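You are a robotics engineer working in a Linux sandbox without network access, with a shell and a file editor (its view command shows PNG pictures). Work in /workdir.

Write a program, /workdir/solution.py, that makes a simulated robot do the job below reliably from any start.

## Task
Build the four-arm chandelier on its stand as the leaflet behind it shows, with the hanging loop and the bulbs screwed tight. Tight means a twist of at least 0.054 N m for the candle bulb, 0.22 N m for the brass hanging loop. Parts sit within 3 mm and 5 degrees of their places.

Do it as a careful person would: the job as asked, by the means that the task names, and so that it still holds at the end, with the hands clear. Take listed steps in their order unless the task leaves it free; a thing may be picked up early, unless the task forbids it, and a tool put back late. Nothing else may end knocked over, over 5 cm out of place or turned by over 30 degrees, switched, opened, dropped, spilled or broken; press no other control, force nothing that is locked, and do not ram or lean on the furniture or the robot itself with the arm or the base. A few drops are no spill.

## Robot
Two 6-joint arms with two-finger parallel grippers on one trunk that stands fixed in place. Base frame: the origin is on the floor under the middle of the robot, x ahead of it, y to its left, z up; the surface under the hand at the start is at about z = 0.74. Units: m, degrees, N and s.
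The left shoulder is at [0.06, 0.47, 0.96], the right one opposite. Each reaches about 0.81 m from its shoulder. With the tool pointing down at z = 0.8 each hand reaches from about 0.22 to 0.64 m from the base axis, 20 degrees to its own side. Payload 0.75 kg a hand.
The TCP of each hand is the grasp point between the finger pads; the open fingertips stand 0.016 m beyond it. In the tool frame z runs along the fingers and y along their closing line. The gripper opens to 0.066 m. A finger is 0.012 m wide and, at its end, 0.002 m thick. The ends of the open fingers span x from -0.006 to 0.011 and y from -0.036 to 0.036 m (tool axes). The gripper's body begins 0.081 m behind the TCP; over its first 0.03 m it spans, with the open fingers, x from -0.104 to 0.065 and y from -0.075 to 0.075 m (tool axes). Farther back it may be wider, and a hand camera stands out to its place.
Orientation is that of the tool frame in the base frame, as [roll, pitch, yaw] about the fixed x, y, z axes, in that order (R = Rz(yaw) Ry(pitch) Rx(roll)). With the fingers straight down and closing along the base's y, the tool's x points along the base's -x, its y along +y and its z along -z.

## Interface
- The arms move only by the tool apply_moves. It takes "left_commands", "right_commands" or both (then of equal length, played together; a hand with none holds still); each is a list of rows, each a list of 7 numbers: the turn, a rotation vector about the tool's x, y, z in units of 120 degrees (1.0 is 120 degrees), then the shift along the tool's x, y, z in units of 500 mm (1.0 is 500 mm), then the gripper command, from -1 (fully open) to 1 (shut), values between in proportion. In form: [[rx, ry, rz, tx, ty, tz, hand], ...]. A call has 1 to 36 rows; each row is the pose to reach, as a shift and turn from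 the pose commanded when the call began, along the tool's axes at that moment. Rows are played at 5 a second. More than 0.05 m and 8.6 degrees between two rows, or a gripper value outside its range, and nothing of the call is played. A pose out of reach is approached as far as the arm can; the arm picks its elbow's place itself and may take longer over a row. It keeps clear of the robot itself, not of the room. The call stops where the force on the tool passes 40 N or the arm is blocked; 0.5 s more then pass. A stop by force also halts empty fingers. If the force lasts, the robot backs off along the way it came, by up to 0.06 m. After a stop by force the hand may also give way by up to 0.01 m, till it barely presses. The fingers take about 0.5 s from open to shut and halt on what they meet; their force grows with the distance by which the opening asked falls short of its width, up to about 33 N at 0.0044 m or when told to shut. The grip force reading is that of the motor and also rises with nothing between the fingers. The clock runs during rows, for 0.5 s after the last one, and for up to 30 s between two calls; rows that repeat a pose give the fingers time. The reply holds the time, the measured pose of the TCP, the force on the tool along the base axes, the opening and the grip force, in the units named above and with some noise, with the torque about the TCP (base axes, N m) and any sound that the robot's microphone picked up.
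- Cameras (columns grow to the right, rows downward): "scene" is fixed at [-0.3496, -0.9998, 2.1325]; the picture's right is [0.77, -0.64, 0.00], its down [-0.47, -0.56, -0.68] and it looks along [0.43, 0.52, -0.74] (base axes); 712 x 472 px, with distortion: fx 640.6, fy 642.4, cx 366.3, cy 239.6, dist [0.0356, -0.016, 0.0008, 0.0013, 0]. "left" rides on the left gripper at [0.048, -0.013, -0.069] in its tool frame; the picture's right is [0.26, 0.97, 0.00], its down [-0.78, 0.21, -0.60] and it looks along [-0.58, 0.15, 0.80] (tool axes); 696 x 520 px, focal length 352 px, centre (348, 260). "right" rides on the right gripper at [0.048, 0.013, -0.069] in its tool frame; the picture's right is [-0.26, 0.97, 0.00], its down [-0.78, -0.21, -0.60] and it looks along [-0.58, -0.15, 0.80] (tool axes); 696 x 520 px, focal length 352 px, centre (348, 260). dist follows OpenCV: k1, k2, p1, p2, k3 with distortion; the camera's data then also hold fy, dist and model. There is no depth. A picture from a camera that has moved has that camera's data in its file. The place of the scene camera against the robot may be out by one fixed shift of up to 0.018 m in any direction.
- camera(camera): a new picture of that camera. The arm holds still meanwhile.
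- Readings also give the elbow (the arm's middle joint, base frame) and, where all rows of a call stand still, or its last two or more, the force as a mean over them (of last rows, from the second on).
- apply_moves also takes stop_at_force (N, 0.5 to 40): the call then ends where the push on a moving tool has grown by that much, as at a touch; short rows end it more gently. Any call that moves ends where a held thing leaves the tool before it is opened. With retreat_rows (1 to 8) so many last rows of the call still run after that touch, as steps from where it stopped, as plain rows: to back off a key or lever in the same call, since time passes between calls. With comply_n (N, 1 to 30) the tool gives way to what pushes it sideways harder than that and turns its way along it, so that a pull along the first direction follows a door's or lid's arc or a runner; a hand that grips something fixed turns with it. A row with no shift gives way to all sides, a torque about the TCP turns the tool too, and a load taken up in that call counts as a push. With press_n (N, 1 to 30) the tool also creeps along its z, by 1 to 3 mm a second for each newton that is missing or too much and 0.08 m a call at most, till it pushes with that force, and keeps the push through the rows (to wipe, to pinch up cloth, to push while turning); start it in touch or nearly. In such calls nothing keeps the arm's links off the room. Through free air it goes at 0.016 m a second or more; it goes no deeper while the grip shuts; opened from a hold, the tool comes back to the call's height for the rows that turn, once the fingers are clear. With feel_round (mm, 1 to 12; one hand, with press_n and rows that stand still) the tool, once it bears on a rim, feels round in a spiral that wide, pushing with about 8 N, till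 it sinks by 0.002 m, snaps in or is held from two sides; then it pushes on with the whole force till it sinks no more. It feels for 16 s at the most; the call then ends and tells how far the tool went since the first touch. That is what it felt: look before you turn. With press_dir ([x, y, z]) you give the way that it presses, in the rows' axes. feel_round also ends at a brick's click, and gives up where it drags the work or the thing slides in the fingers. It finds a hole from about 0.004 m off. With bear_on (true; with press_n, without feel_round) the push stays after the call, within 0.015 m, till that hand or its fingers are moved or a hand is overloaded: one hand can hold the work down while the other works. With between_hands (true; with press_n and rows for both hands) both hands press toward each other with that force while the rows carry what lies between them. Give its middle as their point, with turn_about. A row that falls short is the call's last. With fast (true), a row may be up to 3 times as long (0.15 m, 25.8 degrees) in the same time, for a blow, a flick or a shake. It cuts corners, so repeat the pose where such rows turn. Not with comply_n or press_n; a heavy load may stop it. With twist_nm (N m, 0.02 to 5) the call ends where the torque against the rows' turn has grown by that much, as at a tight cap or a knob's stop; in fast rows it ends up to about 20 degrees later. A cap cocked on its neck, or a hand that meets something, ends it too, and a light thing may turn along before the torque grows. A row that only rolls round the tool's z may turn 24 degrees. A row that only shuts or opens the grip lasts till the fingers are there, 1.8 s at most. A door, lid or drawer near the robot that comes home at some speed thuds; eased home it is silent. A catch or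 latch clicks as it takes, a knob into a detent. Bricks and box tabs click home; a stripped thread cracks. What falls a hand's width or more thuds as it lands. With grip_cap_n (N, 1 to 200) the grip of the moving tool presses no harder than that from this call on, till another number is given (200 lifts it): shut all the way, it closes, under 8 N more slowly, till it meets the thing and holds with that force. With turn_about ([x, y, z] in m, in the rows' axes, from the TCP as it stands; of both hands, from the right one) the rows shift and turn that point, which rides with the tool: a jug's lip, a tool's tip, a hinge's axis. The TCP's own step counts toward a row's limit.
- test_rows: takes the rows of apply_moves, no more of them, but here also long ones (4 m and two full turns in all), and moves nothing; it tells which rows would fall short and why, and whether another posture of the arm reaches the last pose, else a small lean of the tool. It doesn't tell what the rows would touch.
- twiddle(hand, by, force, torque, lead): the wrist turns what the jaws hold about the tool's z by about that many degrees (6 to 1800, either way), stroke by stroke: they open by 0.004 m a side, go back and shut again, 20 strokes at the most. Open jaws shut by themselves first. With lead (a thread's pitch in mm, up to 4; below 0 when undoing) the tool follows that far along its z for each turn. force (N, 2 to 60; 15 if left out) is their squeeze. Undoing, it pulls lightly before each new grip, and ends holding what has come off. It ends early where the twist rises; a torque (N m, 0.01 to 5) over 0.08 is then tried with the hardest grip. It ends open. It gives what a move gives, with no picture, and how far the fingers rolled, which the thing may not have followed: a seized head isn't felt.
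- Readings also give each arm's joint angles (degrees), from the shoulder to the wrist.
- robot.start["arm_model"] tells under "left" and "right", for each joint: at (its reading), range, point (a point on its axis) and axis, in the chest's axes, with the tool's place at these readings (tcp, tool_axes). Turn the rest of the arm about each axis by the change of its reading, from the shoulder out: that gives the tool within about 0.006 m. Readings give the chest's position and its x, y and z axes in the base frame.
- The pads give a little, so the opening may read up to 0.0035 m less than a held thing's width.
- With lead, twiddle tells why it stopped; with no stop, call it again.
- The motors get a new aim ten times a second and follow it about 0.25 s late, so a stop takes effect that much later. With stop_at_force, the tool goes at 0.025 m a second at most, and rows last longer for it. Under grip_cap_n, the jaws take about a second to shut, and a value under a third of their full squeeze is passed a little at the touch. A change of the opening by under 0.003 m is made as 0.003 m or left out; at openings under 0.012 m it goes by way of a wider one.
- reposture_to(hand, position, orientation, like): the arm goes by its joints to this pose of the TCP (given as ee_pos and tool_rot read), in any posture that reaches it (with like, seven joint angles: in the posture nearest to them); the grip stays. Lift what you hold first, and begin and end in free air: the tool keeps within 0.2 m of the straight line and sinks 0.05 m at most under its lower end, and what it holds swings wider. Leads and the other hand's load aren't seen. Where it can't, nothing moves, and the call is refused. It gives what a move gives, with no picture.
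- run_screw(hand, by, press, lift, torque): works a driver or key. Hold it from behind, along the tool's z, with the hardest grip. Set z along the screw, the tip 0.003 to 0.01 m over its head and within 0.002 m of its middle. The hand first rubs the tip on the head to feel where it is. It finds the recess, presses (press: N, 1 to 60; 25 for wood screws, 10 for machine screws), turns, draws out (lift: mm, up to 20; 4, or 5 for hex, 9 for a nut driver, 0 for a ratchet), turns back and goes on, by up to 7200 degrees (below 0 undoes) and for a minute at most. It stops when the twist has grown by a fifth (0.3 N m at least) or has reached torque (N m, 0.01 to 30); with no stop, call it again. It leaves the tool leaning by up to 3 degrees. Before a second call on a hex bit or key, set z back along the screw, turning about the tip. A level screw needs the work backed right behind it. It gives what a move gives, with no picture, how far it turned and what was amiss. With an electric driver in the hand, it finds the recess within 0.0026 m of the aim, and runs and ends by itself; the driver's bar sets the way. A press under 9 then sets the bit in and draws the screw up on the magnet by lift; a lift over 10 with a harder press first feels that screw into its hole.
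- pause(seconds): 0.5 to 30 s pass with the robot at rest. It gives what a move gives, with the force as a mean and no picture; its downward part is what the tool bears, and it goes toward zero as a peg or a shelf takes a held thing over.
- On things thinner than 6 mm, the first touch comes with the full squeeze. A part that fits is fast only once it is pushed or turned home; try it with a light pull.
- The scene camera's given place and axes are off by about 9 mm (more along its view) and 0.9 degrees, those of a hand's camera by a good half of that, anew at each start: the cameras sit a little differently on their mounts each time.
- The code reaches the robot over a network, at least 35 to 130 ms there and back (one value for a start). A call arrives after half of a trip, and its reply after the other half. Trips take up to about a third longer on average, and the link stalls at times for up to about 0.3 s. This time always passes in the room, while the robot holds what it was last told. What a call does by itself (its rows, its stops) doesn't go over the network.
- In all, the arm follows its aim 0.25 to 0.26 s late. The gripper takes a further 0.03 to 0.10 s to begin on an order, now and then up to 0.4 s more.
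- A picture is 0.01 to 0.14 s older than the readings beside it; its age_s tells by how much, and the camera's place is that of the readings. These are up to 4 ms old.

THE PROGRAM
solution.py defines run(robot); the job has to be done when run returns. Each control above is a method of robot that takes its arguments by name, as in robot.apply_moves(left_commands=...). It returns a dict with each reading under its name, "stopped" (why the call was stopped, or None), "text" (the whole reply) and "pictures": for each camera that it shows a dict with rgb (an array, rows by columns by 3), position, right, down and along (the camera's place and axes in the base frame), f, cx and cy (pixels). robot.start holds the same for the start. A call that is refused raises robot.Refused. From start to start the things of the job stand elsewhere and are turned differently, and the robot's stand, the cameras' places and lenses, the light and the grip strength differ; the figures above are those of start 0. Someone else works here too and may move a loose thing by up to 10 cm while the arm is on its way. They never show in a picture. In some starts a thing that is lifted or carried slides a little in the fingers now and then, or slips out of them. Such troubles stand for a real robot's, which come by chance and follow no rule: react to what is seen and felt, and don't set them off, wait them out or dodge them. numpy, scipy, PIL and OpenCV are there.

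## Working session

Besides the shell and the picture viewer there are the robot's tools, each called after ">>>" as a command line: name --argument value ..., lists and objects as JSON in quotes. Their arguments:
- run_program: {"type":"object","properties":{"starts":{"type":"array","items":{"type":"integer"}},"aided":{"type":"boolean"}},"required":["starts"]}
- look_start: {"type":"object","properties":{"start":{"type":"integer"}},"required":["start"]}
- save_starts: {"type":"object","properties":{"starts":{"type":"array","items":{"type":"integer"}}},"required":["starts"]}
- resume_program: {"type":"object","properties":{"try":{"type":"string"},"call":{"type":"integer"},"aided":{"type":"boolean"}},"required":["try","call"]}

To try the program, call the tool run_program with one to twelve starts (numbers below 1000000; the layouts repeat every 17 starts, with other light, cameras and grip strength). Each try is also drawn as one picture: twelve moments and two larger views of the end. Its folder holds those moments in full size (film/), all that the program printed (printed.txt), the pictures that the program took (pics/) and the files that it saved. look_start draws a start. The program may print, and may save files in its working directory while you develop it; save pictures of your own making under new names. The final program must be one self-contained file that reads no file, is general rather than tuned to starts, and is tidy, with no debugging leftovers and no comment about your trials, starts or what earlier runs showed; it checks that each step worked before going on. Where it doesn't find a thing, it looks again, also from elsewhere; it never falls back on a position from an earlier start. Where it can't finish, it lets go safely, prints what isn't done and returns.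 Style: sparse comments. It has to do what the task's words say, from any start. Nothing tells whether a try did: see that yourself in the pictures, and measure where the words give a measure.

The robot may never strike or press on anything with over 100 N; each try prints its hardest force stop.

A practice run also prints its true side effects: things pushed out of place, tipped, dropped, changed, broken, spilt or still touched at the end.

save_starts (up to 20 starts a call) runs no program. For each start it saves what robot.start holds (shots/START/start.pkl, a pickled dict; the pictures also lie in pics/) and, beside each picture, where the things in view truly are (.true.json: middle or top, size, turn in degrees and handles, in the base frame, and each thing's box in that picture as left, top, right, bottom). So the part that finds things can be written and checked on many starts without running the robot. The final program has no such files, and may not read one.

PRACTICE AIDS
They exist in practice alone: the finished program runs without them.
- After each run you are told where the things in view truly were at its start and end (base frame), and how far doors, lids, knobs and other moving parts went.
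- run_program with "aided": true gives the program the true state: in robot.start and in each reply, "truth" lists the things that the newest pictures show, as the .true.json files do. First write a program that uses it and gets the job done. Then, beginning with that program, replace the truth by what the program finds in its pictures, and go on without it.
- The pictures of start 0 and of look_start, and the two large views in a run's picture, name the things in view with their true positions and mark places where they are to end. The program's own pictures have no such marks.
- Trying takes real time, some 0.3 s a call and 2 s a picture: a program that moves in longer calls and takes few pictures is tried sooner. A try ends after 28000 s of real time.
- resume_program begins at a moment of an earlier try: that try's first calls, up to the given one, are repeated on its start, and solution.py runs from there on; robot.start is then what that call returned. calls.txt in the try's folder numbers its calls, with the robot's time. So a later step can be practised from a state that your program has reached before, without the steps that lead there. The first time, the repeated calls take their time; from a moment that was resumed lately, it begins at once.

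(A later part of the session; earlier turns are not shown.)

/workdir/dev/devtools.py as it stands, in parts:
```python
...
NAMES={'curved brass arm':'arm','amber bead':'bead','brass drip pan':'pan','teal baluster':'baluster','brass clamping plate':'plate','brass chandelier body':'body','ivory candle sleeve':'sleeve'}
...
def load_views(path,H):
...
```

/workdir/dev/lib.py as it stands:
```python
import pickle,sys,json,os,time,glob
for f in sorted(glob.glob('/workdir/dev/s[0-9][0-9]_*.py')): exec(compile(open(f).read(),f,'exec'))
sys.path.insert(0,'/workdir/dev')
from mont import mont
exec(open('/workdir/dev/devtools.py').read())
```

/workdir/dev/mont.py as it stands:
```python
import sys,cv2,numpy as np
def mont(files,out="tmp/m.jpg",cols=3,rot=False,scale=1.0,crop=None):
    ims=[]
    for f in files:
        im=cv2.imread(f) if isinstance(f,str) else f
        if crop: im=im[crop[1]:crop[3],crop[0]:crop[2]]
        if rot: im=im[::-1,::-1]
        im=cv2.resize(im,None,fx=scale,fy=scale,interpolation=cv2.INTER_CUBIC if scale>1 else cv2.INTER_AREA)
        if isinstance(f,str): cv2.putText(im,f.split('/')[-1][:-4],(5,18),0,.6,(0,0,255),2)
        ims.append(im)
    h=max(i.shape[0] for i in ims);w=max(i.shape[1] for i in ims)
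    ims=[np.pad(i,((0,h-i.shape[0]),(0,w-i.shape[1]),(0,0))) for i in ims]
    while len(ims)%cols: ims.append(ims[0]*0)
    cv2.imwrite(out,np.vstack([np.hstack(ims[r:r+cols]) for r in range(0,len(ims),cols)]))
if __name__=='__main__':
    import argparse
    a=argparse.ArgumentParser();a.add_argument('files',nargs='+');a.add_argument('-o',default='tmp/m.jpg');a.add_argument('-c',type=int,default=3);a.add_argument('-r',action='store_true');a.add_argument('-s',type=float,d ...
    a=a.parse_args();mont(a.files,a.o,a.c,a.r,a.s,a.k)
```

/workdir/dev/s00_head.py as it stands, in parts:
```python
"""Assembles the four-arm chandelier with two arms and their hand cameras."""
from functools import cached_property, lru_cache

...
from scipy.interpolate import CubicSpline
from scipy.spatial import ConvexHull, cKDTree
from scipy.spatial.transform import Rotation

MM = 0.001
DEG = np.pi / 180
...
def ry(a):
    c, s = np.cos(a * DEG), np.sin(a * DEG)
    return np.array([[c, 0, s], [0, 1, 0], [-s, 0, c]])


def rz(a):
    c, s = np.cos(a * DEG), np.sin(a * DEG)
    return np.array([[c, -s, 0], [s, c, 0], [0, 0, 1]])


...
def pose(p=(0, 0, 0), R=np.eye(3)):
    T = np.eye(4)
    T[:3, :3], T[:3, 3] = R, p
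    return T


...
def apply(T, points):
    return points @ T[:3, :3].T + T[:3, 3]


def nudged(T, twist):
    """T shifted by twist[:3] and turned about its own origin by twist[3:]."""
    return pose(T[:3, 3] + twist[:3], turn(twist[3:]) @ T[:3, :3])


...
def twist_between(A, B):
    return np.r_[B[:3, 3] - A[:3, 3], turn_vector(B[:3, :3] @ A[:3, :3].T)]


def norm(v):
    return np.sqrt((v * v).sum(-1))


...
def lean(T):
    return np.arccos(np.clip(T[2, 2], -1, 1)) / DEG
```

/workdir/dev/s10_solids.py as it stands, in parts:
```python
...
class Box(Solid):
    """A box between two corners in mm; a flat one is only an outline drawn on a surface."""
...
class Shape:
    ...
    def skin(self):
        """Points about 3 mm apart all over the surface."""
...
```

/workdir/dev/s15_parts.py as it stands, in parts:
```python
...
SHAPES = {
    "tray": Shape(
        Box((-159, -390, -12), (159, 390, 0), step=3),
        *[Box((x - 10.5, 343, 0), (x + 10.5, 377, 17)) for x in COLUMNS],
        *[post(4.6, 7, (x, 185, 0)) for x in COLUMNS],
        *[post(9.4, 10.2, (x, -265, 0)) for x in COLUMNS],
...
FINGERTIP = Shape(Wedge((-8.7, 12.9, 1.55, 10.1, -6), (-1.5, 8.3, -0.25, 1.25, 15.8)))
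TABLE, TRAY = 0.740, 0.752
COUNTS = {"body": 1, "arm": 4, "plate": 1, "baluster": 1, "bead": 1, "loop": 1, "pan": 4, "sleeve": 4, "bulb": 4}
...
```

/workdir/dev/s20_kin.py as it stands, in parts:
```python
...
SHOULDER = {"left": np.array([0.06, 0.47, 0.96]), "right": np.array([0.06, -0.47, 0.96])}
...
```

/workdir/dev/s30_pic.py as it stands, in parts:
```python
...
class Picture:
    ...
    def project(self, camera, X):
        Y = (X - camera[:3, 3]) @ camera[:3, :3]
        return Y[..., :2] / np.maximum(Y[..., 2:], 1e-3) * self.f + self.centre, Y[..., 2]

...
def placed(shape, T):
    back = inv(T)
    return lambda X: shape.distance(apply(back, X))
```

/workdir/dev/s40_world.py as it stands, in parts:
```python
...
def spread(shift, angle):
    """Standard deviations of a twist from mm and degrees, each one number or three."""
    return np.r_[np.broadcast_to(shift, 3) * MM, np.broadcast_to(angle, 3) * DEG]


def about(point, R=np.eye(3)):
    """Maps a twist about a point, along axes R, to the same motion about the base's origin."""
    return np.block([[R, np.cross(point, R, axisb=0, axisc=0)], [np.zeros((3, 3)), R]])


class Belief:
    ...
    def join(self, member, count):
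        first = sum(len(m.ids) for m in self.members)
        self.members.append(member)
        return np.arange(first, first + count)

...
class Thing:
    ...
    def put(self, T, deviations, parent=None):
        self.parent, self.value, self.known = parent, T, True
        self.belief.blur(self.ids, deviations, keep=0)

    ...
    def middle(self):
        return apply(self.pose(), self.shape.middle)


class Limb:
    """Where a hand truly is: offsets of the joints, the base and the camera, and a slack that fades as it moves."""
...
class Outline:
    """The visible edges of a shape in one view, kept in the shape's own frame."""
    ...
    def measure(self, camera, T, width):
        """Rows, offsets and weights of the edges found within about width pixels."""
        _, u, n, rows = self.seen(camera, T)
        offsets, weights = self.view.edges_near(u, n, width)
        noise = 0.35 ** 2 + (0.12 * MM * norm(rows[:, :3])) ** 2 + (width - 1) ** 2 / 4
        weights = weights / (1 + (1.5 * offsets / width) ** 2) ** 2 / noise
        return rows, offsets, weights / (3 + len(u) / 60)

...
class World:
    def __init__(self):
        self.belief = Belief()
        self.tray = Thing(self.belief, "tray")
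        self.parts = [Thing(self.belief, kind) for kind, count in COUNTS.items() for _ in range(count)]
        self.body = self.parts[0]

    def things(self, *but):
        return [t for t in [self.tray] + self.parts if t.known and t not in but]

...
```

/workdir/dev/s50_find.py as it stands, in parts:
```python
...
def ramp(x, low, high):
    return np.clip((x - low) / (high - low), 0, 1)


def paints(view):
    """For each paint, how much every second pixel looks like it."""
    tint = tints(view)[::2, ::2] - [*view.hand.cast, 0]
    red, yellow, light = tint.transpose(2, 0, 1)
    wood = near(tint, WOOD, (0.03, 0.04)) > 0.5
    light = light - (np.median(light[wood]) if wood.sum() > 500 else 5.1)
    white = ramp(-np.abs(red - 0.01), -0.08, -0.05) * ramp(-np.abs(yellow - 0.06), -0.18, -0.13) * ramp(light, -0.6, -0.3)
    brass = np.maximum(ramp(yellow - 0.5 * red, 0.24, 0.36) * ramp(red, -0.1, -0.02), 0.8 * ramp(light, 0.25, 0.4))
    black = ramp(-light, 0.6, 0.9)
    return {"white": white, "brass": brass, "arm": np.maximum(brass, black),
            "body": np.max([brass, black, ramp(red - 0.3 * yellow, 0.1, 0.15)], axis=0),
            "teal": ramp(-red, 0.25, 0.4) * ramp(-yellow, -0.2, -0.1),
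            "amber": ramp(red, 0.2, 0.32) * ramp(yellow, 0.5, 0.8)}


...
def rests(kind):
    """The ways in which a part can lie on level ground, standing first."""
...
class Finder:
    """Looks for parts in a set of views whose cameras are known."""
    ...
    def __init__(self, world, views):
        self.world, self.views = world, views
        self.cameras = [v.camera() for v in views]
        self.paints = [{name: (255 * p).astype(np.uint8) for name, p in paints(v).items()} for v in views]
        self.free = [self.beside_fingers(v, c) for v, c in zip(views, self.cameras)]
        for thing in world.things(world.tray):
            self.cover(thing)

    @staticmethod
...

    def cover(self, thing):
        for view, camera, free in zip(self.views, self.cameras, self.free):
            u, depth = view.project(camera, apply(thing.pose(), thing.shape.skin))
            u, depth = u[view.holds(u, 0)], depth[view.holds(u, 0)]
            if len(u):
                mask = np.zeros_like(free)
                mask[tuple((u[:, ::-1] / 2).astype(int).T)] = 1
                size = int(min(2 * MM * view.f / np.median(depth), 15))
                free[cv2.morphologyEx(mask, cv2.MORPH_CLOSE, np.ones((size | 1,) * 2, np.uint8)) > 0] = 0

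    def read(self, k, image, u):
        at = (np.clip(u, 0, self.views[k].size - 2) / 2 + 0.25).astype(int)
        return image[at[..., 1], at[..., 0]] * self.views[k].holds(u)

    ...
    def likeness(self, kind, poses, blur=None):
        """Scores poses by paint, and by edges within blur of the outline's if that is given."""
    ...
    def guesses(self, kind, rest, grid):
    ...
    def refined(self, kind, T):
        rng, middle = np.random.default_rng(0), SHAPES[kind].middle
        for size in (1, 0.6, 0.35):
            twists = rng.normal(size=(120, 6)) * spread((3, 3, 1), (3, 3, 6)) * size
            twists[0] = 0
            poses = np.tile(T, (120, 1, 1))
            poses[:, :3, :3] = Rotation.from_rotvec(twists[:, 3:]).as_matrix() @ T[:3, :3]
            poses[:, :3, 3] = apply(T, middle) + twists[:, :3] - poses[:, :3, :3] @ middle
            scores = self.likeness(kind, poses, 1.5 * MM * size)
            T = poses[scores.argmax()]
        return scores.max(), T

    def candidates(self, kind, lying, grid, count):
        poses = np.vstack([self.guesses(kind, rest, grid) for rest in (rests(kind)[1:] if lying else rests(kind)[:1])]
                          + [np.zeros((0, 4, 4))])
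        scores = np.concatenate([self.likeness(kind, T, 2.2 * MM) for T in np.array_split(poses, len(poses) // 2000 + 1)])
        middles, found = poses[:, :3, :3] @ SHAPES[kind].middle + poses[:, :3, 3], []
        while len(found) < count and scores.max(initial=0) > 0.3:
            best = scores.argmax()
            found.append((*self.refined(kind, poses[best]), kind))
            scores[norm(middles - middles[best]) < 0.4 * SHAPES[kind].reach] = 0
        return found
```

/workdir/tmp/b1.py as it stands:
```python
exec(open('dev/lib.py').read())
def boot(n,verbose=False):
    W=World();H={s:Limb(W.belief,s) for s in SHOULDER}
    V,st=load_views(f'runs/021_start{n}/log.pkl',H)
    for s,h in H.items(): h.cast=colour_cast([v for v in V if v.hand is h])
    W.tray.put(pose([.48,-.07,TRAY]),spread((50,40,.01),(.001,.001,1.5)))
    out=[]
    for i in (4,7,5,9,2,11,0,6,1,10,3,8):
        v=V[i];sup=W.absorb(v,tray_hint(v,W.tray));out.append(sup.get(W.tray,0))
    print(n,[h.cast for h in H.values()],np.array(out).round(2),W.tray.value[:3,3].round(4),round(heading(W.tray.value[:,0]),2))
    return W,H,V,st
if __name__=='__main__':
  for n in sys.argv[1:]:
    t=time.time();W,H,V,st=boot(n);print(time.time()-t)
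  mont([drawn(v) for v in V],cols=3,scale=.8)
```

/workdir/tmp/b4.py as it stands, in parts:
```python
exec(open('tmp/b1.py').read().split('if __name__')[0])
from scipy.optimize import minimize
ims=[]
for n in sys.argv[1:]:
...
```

View /workdir/tmp/m.jpg

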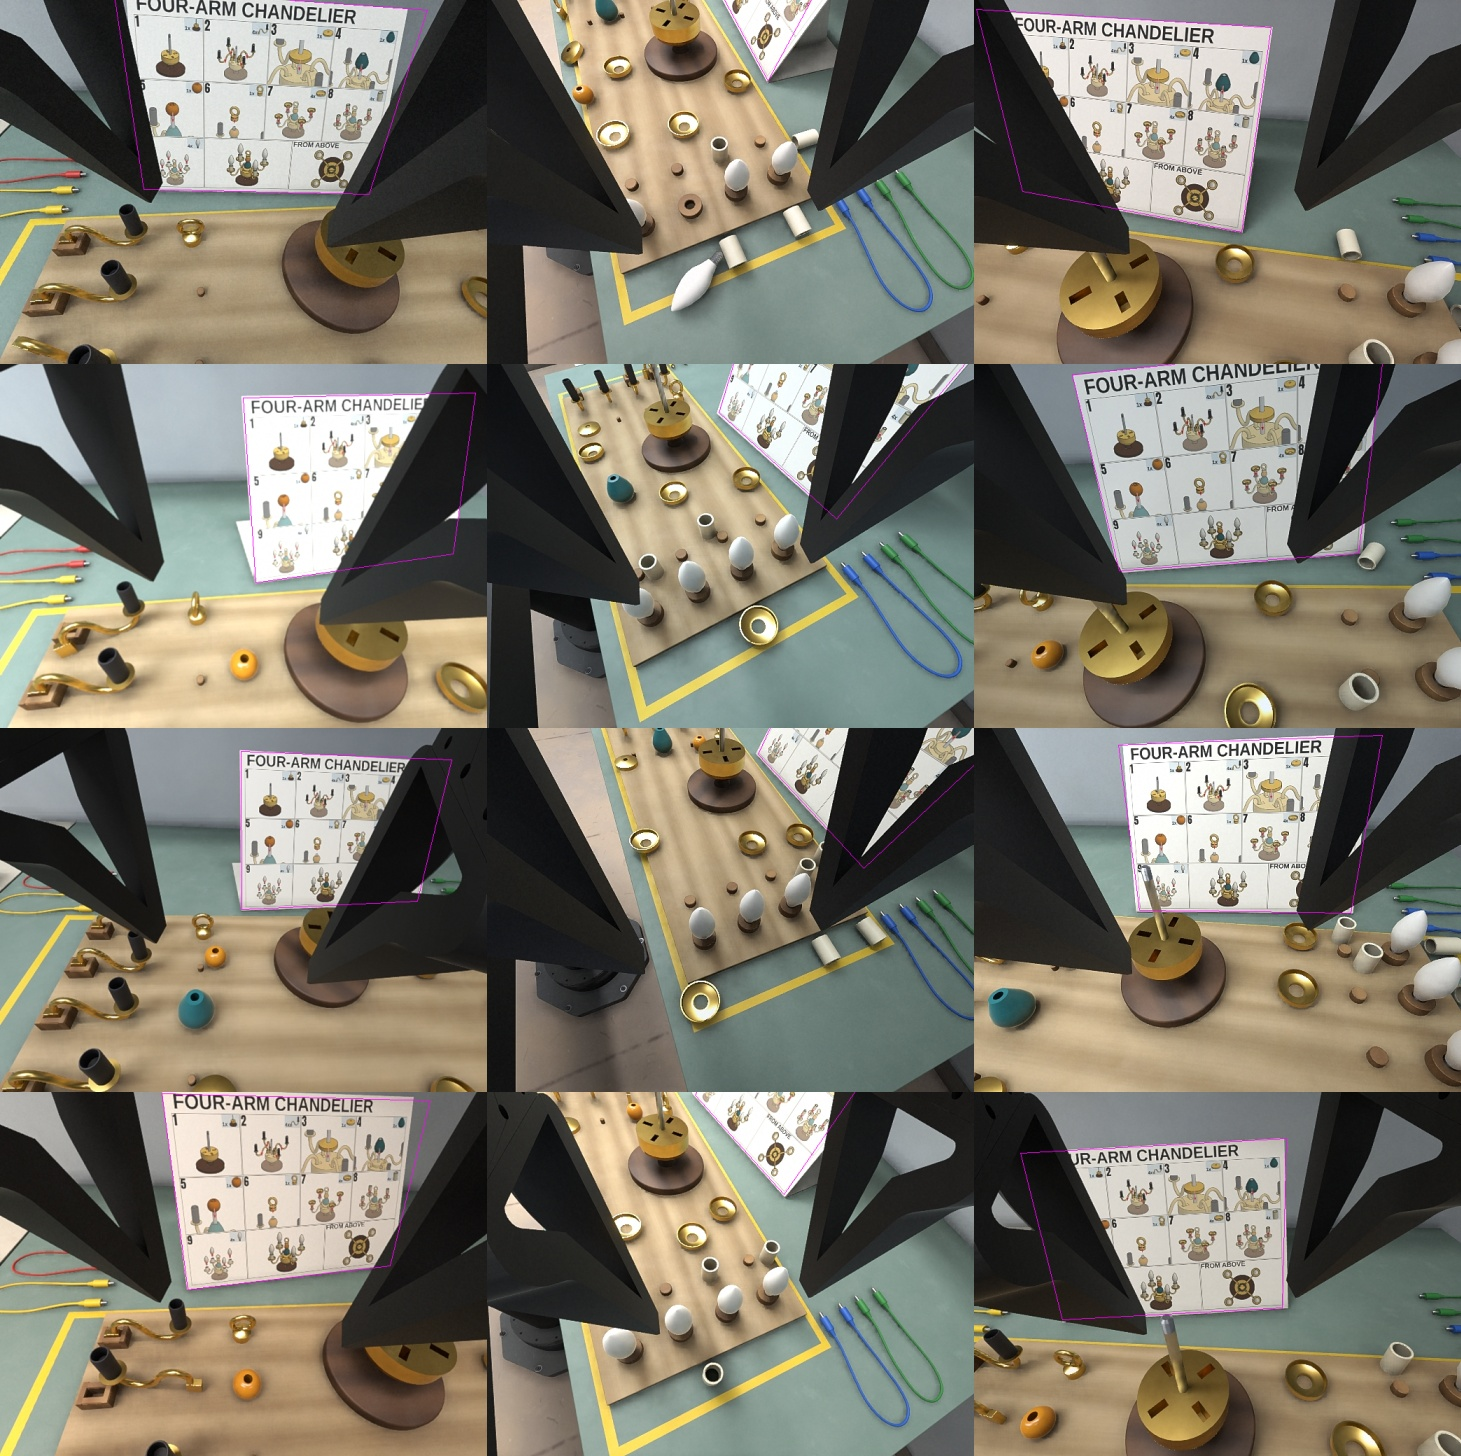

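```bash
cd /workdir; python - <<'E'
s=open('dev/s50_find.py').read()
s=s.replace('''    brass = np.maximum(ramp(yellow - 0.5 * red, 0.24, 0.36) * ramp(red, -0.1, -0.02), 0.8 * ramp(light, 0.25, 0.4))
''','''    glare = np.maximum(ramp(light, 0.25, 0.4), view.rgb[::2, ::2, 1] > 250)
    brass = np.maximum(ramp(yellow - 0.5 * red, 0.24, 0.36) * ramp(red, -0.1, -0.02), 0.8 * glare)
''').replace('''    return {"white": white,''','''    paper = cv2.morphologyEx(1.0 * (np.abs(red) < 0.07) * (light > 0.12), cv2.MORPH_CLOSE, np.ones((9, 9)))
    return {"white": white, "paper": paper,''')
s=s.replace('''        for thing in world.things(world.tray):
            self.cover(thing)
''','''        if world.leaflet is None:
            world.leaflet = self.leaflet()
        for k, free in enumerate(self.free):
            free[self.sheet(k, world.leaflet) > 0] = 0
        for thing in world.things(world.tray):
            self.cover(thing)
''')
s=s.replace('''    def cover(self, thing):''','''    def sheet(self, k, T):
        corners = LEAFLET.middle + LEAFLET.half * [[-1, -1, -1], [-1, 1, -1], [-1, 1, 1], [-1, -1, 1]]
        u, depth = self.views[k].project(self.cameras[k], apply(T, corners))
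        mask = np.zeros_like(self.free[k])
        return cv2.fillPoly(mask, [(u * 8).astype(np.int32)], 255, cv2.LINE_AA, 4) if depth.min() > 0.02 else mask

    def leaflet(self):
        papers = [(p["paper"] / np.float32(128) - 1) * free for p, free in zip(self.paints, self.free)]

        def standing(p):
            return self.world.tray.pose() @ pose((p[0], p[1], TABLE - TRAY), rz(p[2] * 100) @ ry(p[3] * 100))

        def cost(p):
            return -sum((self.sheet(k, standing(p)) * paper).sum() for k, paper in enumerate(papers))

        best = min(([0.23, y, 0, 0.25] for y in np.arange(-0.2, 0.2, 0.05)), key=cost)
        for _ in range(2):
            simplex = np.vstack([best, best + 0.03 * np.eye(4)])
            best = minimize(cost, best, method="Nelder-Mead", options={"initial_simplex": simplex, "maxfev": 150}).x
        return standing(best)

    def cover(self, thing):''')
s=s[:s.index('    def candidates(self')]+'''    def polished(self, kind, start):
        """The pose fitted to the edges in all views, and how well it fits."""
        T, prior = start, np.diag(spread(3, 4) ** -2)
        for widths in ((2.5, 2, 1.5), (1.5, 1.3)):
            outlines = [(Outline(v, SHAPES[kind], T, self.world.things()), c) for v, c in zip(self.views, self.cameras)]
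            outlines = [(o, c) for o, c in outlines if len(o) >= 10]
            for width in widths:
                H, b = prior, -prior @ twist_between(start, T)
                for outline, camera in outlines:
                    rows, offsets, weights = outline.measure(camera, T, width)
                    rows = rows @ about(T[:3, 3])
                    H, b = H + rows.T @ (rows * weights[:, None]), b + rows.T @ (weights * offsets)
                T = nudged(T, np.linalg.solve(H, b))
        support = sum(len(o) * o.support(c, T) for o, c in outlines) / (sum(len(o) for o, _ in outlines) + 10)
        return support * ramp(self.likeness(kind, T[None])[0], -0.2, 0.75), T

    def candidates(self, kind, attitudes, grid, count):
        found = []
        for rest in rests(kind)[attitudes]:
            poses = self.guesses(kind, rest, grid)
            scores = np.concatenate([self.likeness(kind, T, 2.2 * MM) for T in np.array_split(poses, len(poses) // 2000 + 1)])
            middles = poses[:, :3, :3] @ SHAPES[kind].middle + poses[:, :3, 3]
            for _ in range(count):
                if scores.max(initial=0) > 0.3:
                    best = scores.argmax()
                    score, T = self.polished(kind, self.refined(kind, poses[best]))
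                    found.append((score - 0.04 * (rest is not rests(kind)[0]), T, kind))
                    scores[norm(middles - middles[best]) < min(0.8 * SHAPES[kind].reach, 0.025)] = 0
        return found

    def vacant(self, kind, T):
        X = apply(T, SHAPES[kind].skin[::3])
        return all(np.mean(placed(t.shape, t.pose())(X) < 1.5 * MM) < 0.2 for t in self.world.things(self.world.tray))

    def find(self, things, grid):
        """Gives the best fitting poses over the grid to those of the things that have none."""
        for group in (("body",), ("baluster", "bead"), ("plate", "pan"), ("arm",), ("bulb", "sleeve"), ("loop",)):
            pool = []
            for attitudes, enough in ((slice(1), 0.7), (slice(1, None), 0.55), (slice(None), 0.45)):
                missing = [t for t in things if t.kind in group and not t.known]
                for kind, count in Counter(t.kind for t in missing).items():
                    pool += self.candidates(kind, attitudes, grid, count + 3)
                if DEBUG: print('  ',group,attitudes,[(k[:3],round(s,2),round(lean(T)),*(T[:2,3]*1000).astype(int).tolist()) for s,T,k in sorted(pool,key=lambda e:-e[0]) if s>.3])
                for score, T, kind in sorted(pool, key=lambda entry: -entry[0]):
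                    thing = next((t for t in missing if t.kind == kind and not t.known), None)
                    if thing and score > enough and self.vacant(kind, T):
                        thing.put(T, spread(1.5, 2))
                        thing.score=score
                        self.cover(thing)
'''
s=s.replace('''        return scores.max(), T
''','''        return T
''')
open('dev/s50_find.py','w').write(s)
s=open('dev/s00_head.py').read()
s=s.replace('from functools','from collections import Counter\nfrom functools').replace('from scipy.spatial import','from scipy.optimize import minimize\nfrom scipy.spatial import').replace('MM = 0.001','DEBUG = False\nMM = 0.001')
open('dev/s00_head.py','w').write(s)
s=open('dev/s40_world.py').read()
s=s.replace('''        self.body = self.parts[0]
''','''        self.body, self.leaflet = self.parts[0], None
''')
open('dev/s40_world.py','w').write(s)
s=open('dev/s15_parts.py').read()
s=s.replace('TABLE, TRAY =','LEAFLET = Box((0, -210, 0), (100, 210, 295), step=50)\nTABLE, TRAY =')
open('dev/s15_parts.py','w').write(s)
E
cat > tmp/b5.py <<'E'
exec(open('tmp/b1.py').read().split('if __name__')[0])
DEBUG=bool(os.environ.get('D'))
for n in sys.argv[1:]:
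    W,H,V,st=boot(n)
    t=time.time();F=Finder(W,V)
    grid=apply(W.tray.pose(),np.mgrid[-.21:.29:.005,-.54:.5:.005,0:1].reshape(3,-1).T)
    F.find(W.parts,grid);print('  time',round(time.time()-t,1))
    TT=[(NAMES[t['name']],np.array(t['centre']),t['tilt']) for t in st['truth'] if t['name'] in NAMES]
    off=TT[0][1]-W.body.middle();o=[]
    for p in W.parts:
        if not p.known: o.append(p.kind+' MISSING');continue
        m=p.middle()+off;c=[e for e in TT if e[0]==p.kind]
        s=f'{p.kind[:3]}{p.score:.2f}'
        if c:
            nn=min(c,key=lambda e:norm(e[1]-m));e=norm(nn[1]-m)*1000
            if e>5 or abs(lean(p.pose())-nn[2])>6: s+=f'[{e:.0f}mm {lean(p.pose()):.0f}/{nn[2]}]'
        elif lean(p.pose())>5: s+=f'({lean(p.pose()):.0f})'
        o.append(s)
    print('  ',' '.join(o))
    pickle.dump(dict(tray=W.tray.pose(),leaflet=W.leaflet,parts=[(p.kind,p.pose()) for p in W.parts if p.known]),open(f'tmp/lay{n}.pkl','wb'))
E
D=1 python tmp/b5.py 7
```

```text
7 [array([-0.015, -0.015]), array([0.015, 0.   ])] [0.7  0.71 0.71 0.63 0.67 0.74 0.59 0.7  0.62 0.6  0.68 0.61] [ 0.44  -0.06   0.752] -0.48
   ('body',) slice(None, 1, None) [('bod', np.float64(0.68), 1, 490, -60)]
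   ('body',) slice(1, None, None) [('bod', np.float64(0.68), 1, 490, -60)]
   ('body',) slice(None, None, None) [('bod', np.float64(0.68), 1, 490, -60)]
   ('baluster', 'bead') slice(None, 1, None) [('bal', np.float64(0.78), 0, 373, 130), ('bea', np.float64(0.62), 2, 284, -111)]
   ('baluster', 'bead') slice(1, None, None) [('bal', np.float64(0.78), 0, 373, 130), ('bea', np.float64(0.62), 2, 284, -111), ('bea', np.float64(0.54), 107, 276, -122)]
   ('baluster', 'bead') slice(None, None, None) [('bal', np.float64(0.78), 0, 373, 130), ('bea', np.float64(0.62), 2, 284, -111), ('bea', np.float64(0.54), 107, 276, -122)]
   ('plate', 'pan') slice(None, 1, None) [('pla', np.float64(0.71), 21, 275, 38), ('pan', np.float64(0.67), 1, 357, -54), ('pan', np.float64(0.65), 1, 436, -245), ('pan', np.float64(0.64), 3, 567, -180), ('pan', np.float64(0.63), 3, 317, -219), ('pla', np.float64(0.56), 2, 317, -222), ('pla', np.float64(0.55), 13, 565, -180), ('pla', np.float64(0.54), 6, 436, -245), ('pan', np.float64(0.45), 12, 275, 38)]
   ('plate', 'pan') slice(1, None, None) [('pla', np.float64(0.71), 21, 275, 38), ('pan', np.float64(0.67), 1, 357, -54), ('pan', np.float64(0.65), 1, 436, -245), ('pan', np.float64(0.64), 3, 567, -180), ('pan', np.float64(0.63), 3, 317, -219), ('pla', np.float64(0.56), 2, 317, -222), ('pla', np.float64(0.55), 13, 565, -180), ('pan', np.float64(0.54), 174, 357, -56), ('pla', np.float64(0.54), 6, 436, -245), ('pan', np.float64(0.53), 169, 436, -243), ('pan', np.float64(0.5), 177, 568, -179), ('pan', np.float64(0.48), 175, 318, -218), ('pan', np.float64(0.45), 12, 275, 38)]
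   ('plate', 'pan') slice(None, None, None) [('pla', np.float64(0.71), 21, 275, 38), ('pan', np.float64(0.67), 1, 357, -54), ('pan', np.float64(0.65), 1, 436, -245), ('pan', np.float64(0.64), 3, 567, -180), ('pan', np.float64(0.63), 3, 317, -219), ('pla', np.float64(0.56), 2, 317, -222), ('pla', np.float64(0.55), 13, 565, -180), ('pan', np.float64(0.54), 174, 357, -56), ('pla', np.float64(0.54), 6, 436, -245), ('pan', np.float64(0.53), 169, 436, -243), ('pan', np.float64(0.5), 177, 568, -179), ('pan', np.float64(0.48), 175, 318, -218), ('pan', np.float64(0.45), 12, 275, 38)]
   ('arm',) slice(None, 1, None) [('arm', np.float64(0.81), 0, 552, 299), ('arm', np.float64(0.8), 1, 434, 298), ('arm', np.float64(0.8), 1, 477, 299), ('arm', np.float64(0.51), 8, 274, 187), ('arm', np.float64(0.48), 1, 555, 117), ('arm', np.float64(0.4), 1, 640, 182)]
   ('arm',) slice(1, None, None) [('arm', np.float64(0.81), 0, 552, 299), ('arm', np.float64(0.8), 1, 434, 298), ('arm', np.float64(0.8), 1, 477, 299), ('arm', np.float64(0.51), 8, 274, 187), ('arm', np.float64(0.48), 1, 555, 117), ('arm', np.float64(0.4), 1, 640, 182)]
   ('arm',) slice(None, None, None) [('arm', np.float64(0.81), 0, 552, 299), ('arm', np.float64(0.8), 1, 434, 298), ('arm', np.float64(0.8), 1, 477, 299), ('arm', np.float64(0.51), 8, 274, 187), ('arm', np.float64(0.51), 8, 274, 187), ('arm', np.float64(0.48), 1, 555, 117), ('arm', np.float64(0.4), 1, 640, 182)]
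   ('bulb', 'sleeve') slice(None, 1, None) [('bul', np.float64(0.84), 1, 548, -396), ('bul', np.float64(0.79), 1, 473, -396), ('bul', np.float64(0.71), 0, 324, -395), ('sle', np.float64(0.6), 1, 473, -325), ('sle', np.float64(0.34), 34, 432, -462)]
   ('bulb', 'sleeve') slice(1, None, None) [('bul', np.float64(0.84), 1, 548, -396), ('bul', np.float64(0.79), 1, 473, -396), ('sle', np.float64(0.78), 89, 539, -456), ('bul', np.float64(0.74), 89, 416, -476), ('bul', np.float64(0.71), 0, 324, -395), ('sle', np.float64(0.67), 91, 607, -348), ('sle', np.float64(0.67), 89, 432, -461), ('sle', np.float64(0.6), 1, 473, -325), ('sle', np.float64(0.34), 34, 432, -462), ('sle', np.float64(0.32), 91, 651, -138), ('sle', np.float64(0.32), 94, 596, -352)]
   ('bulb', 'sleeve') slice(None, None, None) [('bul', np.float64(0.84), 1, 548, -396), ('bul', np.float64(0.79), 1, 473, -396), ('sle', np.float64(0.78), 89, 539, -456), ('bul', np.float64(0.74), 89, 416, -476), ('bul', np.float64(0.71), 0, 324, -395), ('sle', np.float64(0.67), 91, 607, -348), ('sle', np.float64(0.67), 89, 432, -461), ('sle', np.float64(0.6), 1, 473, -325), ('sle', np.float64(0.34), 34, 432, -462), ('sle', np.float64(0.32), 91, 651, -138), ('sle', np.float64(0.32), 94, 596, -352)]
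   ('loop',) slice(None, 1, None) [('loo', np.float64(0.75), 1, 554, 138)]
   ('loop',) slice(1, None, None) [('loo', np.float64(0.75), 1, 554, 138)]
   ('loop',) slice(None, None, None) [('loo', np.float64(0.75), 1, 554, 138)]
  time 50.9
   bod0.68 arm0.81 arm0.80 arm0.80 arm0.51 pla0.71 bal0.78 bea0.62 loo0.75 pan0.67 pan0.65 pan0.64 pan0.63 sle0.78[5mm 89/90] sle0.67[6mm 91/90] sle0.67 sle0.60 bul0.84 bul0.79 bul0.71 bul0.74(89)
```

```bash
cd /workdir; python - <<'E'
s=open('dev/s50_find.py').read()
s=s.replace('''((slice(1), 0.7), (slice(1, None), 0.55), (slice(None), 0.45)):''','''((slice(1), 0.62), (slice(1, None), 0.45), (slice(None), 0.42)):''')
s=s.replace("if DEBUG: print('  ',group,attitudes,[(k[:3],round(s,2),","if DEBUG and missing: print('  ',group,enough,[(k[:3],round(float(s),2),")
open('dev/s50_find.py','w').write(s)
E
export OMP_NUM_THREADS=1 OPENBLAS_NUM_THREADS=1; (python tmp/b5.py 0 1 2 3 4 5 > tmp/o1.txt 2>&1 &  python tmp/b5.py 6 7 9 13 14 15 > tmp/o2.txt 2>&1; wait); cat tmp/o1.txt tmp/o2.txt | grep -v array
```

```text
  time 25.1
   bod0.74 arm0.78 arm0.76 arm0.73 arm0.73 pla0.67 bal0.58 bea0.74 loo0.65 pan0.71 pan0.68 pan0.68 pan0.60 sle0.67 sle0.60 sle0.59 sle0.58 bul0.82 bul0.81 bul0.80 bul0.79
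  time 37.5
   bod0.56 arm0.65[6mm 2/1] arm0.62 arm0.60[5mm 1/1] arm0.57[5mm 2/1] pla0.58[215mm 179/0] bal0.44 bea0.61 loo0.59 pan0.60 pan0.58[5mm 6/0] pan0.56[6mm 3/0] pan0.43[216mm 3/0] sle0.65 sle0.61[6mm 5/0] sle0.51 sle0.48 bul0.82 bul0.81 bul0.76 bul0.73
  time 33.0
   bod0.66 arm0.69 arm0.68 arm0.68 arm0.61 pla0.57 bal0.61 bea0.61 loo0.64 pan0.71 pan0.70 pan0.69 pan0.61 sle0.71 sle0.66 sle0.53 sle0.52 bul0.89 bul0.88 bul0.84 bul0.81
  time 35.8
   bod0.55 arm0.51 arm0.49 arm0.48 arm0.46 pla0.71[431mm 1/0] bal0.72 bea0.49[1mm 6/0] loo0.51 pan0.71 pan0.63 pan0.61 pan MISSING sle0.67 sle0.64 sle0.74 sleeve MISSING bul0.90 bul0.88 bul0.86 bul0.85
  time 18.2
   bod0.77 arm0.72 arm0.70 arm0.69 arm0.69 pla0.73[451mm 1/0] bal0.75 bea0.66 loo0.75 pan0.62 pan0.59 pan0.58 pan0.47[91mm 6/0] sle0.75 sle0.63 sle0.53 sleeve MISSING bul0.71 bul0.71 bul0.66 bul0.64
  time 29.8
   bod0.54 arm0.75 arm0.73 arm0.64 arm0.62 pla0.63 bal0.52[5mm 2/0] bea0.59 loo0.66 pan0.70 pan0.66 pan0.63 pan0.60[6mm 2/0] sle0.75 sle0.65 sle0.60 sle0.59 bul0.84 bul0.84 bul0.76 bul0.75
  time 23.8
   bod0.66 arm0.74 arm0.74 arm0.72 arm0.70 pla0.71[298mm 1/21] bal0.66 bea0.67 loo0.66 pan0.70 pan0.61 pan0.57 pan MISSING sle0.81 sle0.62 sle0.73 sleeve MISSING bul0.82 bul0.82 bul0.82 bul0.80
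  time 34.2
   bod0.68 arm0.81 arm0.80 arm0.80 arm0.51 pla0.71 bal0.78 bea0.62 loo0.75 pan0.67 pan0.65 pan0.64 pan0.63 sle0.78[5mm 89/90] sle0.67[6mm 91/90] sle0.67 sle0.60 bul0.84 bul0.79 bul0.71 bul0.74(89)
  time 31.0
   bod0.67 arm0.68 arm0.60 arm0.60 arm0.59 pla0.52 bal0.53 bea0.68 loo0.65 pan0.69 pan0.68 pan0.66 pan0.58 sle0.72 sle0.70 sle0.76 sle0.52 bul0.84 bul0.83 bul0.83 bul0.75
  time 20.1
   bod0.73 arm0.81 arm0.80 arm0.80 arm0.78 pla0.69 bal0.70 bea0.78 loo0.64 pan0.64 pan0.62 pan0.61 pan0.55 sle0.59 sle0.51 sle0.45 sleeve MISSING bul0.68 bul0.65 bul0.61 bul0.61
  time 17.8
   bod0.71 arm0.74 arm0.72 arm0.72 arm0.71 pla0.68 bal0.60 bea0.67 loo0.67 pan0.68 pan0.67 pan0.66 pan0.65 sle0.76 sle0.71 sle0.72 sle0.71 bul0.88 bul0.88 bul0.87 bul0.86
  time 28.6
   bod0.65 arm0.65 arm0.61 arm0.58 arm0.54 pla0.69 bal0.47 bea0.61 loo0.63 pan0.65 pan0.65 pan0.60 pan0.59 sle0.76 sle0.76 sle0.68 sle0.59 bul0.81 bul0.78 bul0.78 bul0.76
```

```bash
cd /workdir; python - <<'E'
import pickle,numpy as np
for n in (3,4,6,13):
    L=pickle.load(open(f'runs/021_start{n}/log.pkl','rb'));lay=pickle.load(open(f'tmp/lay{n}.pkl','rb'))
    print(n,'tray',lay['tray'][:2,3].round(3),[ (t['centre'],t['tilt']) for t in L[0][2]['truth'] if 'sleeve' in t['name']],'\n   found',[T[:3,3].round(3) for k,T in lay['parts'] if k=='sleeve'])
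E
cat > tmp/v2.py <<'E'
exec(open('dev/lib.py').read())
ims=[]
for n in (3,4,6,13):
    W=World();H={s:Limb(W.belief,s) for s in SHOULDER}
    V,st=load_views(f'runs/021_start{n}/log.pkl',H)
    ims+=[V[i].rgb[::-1,::-1,::-1].copy() for i in (6,7,8,9)]
mont(ims,cols=4,scale=.65)
E
python tmp/v2.py
```

```text
3 tray [ 0.439 -0.054] [([0.356, -0.327, 0.772], 0), ([0.463, -0.298, 0.772], 0), ([0.304, -0.32, 0.772], 0), ([0.665, -0.386, 0.754], 90)] 
   found [array([ 0.298, -0.318,  0.752]), array([ 0.457, -0.297,  0.75 ]), array([ 0.644, -0.373,  0.751])]
4 tray [ 0.443 -0.054] [([0.291, -0.475, 0.753], 90), ([0.593, -0.322, 0.772], 0), ([0.456, -0.313, 0.772], 0), ([0.506, -0.462, 0.76], 0)] 
   found [array([ 0.506, -0.463,  0.736]), array([ 0.285, -0.495,  0.754]), array([ 0.592, -0.322,  0.749])]
6 tray [ 0.436 -0.103] [([0.345, -0.537, 0.754], 90), ([0.36, -0.384, 0.772], 0), ([0.531, -0.518, 0.76], 0), ([0.542, -0.337, 0.772], 0)] 
   found [array([ 0.526, -0.517,  0.736]), array([ 0.354, -0.384,  0.752]), array([ 0.339, -0.518,  0.753])]
13 tray [ 0.441 -0.048] [([0.624, -0.366, 0.754], 90), ([0.398, -0.317, 0.772], 0), ([0.475, -0.438, 0.772], 0), ([0.582, -0.437, 0.772], 0)] 
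   found [array([ 0.608, -0.362,  0.751]), array([ 0.481, -0.434,  0.752]), array([ 0.585, -0.432,  0.751])]
```

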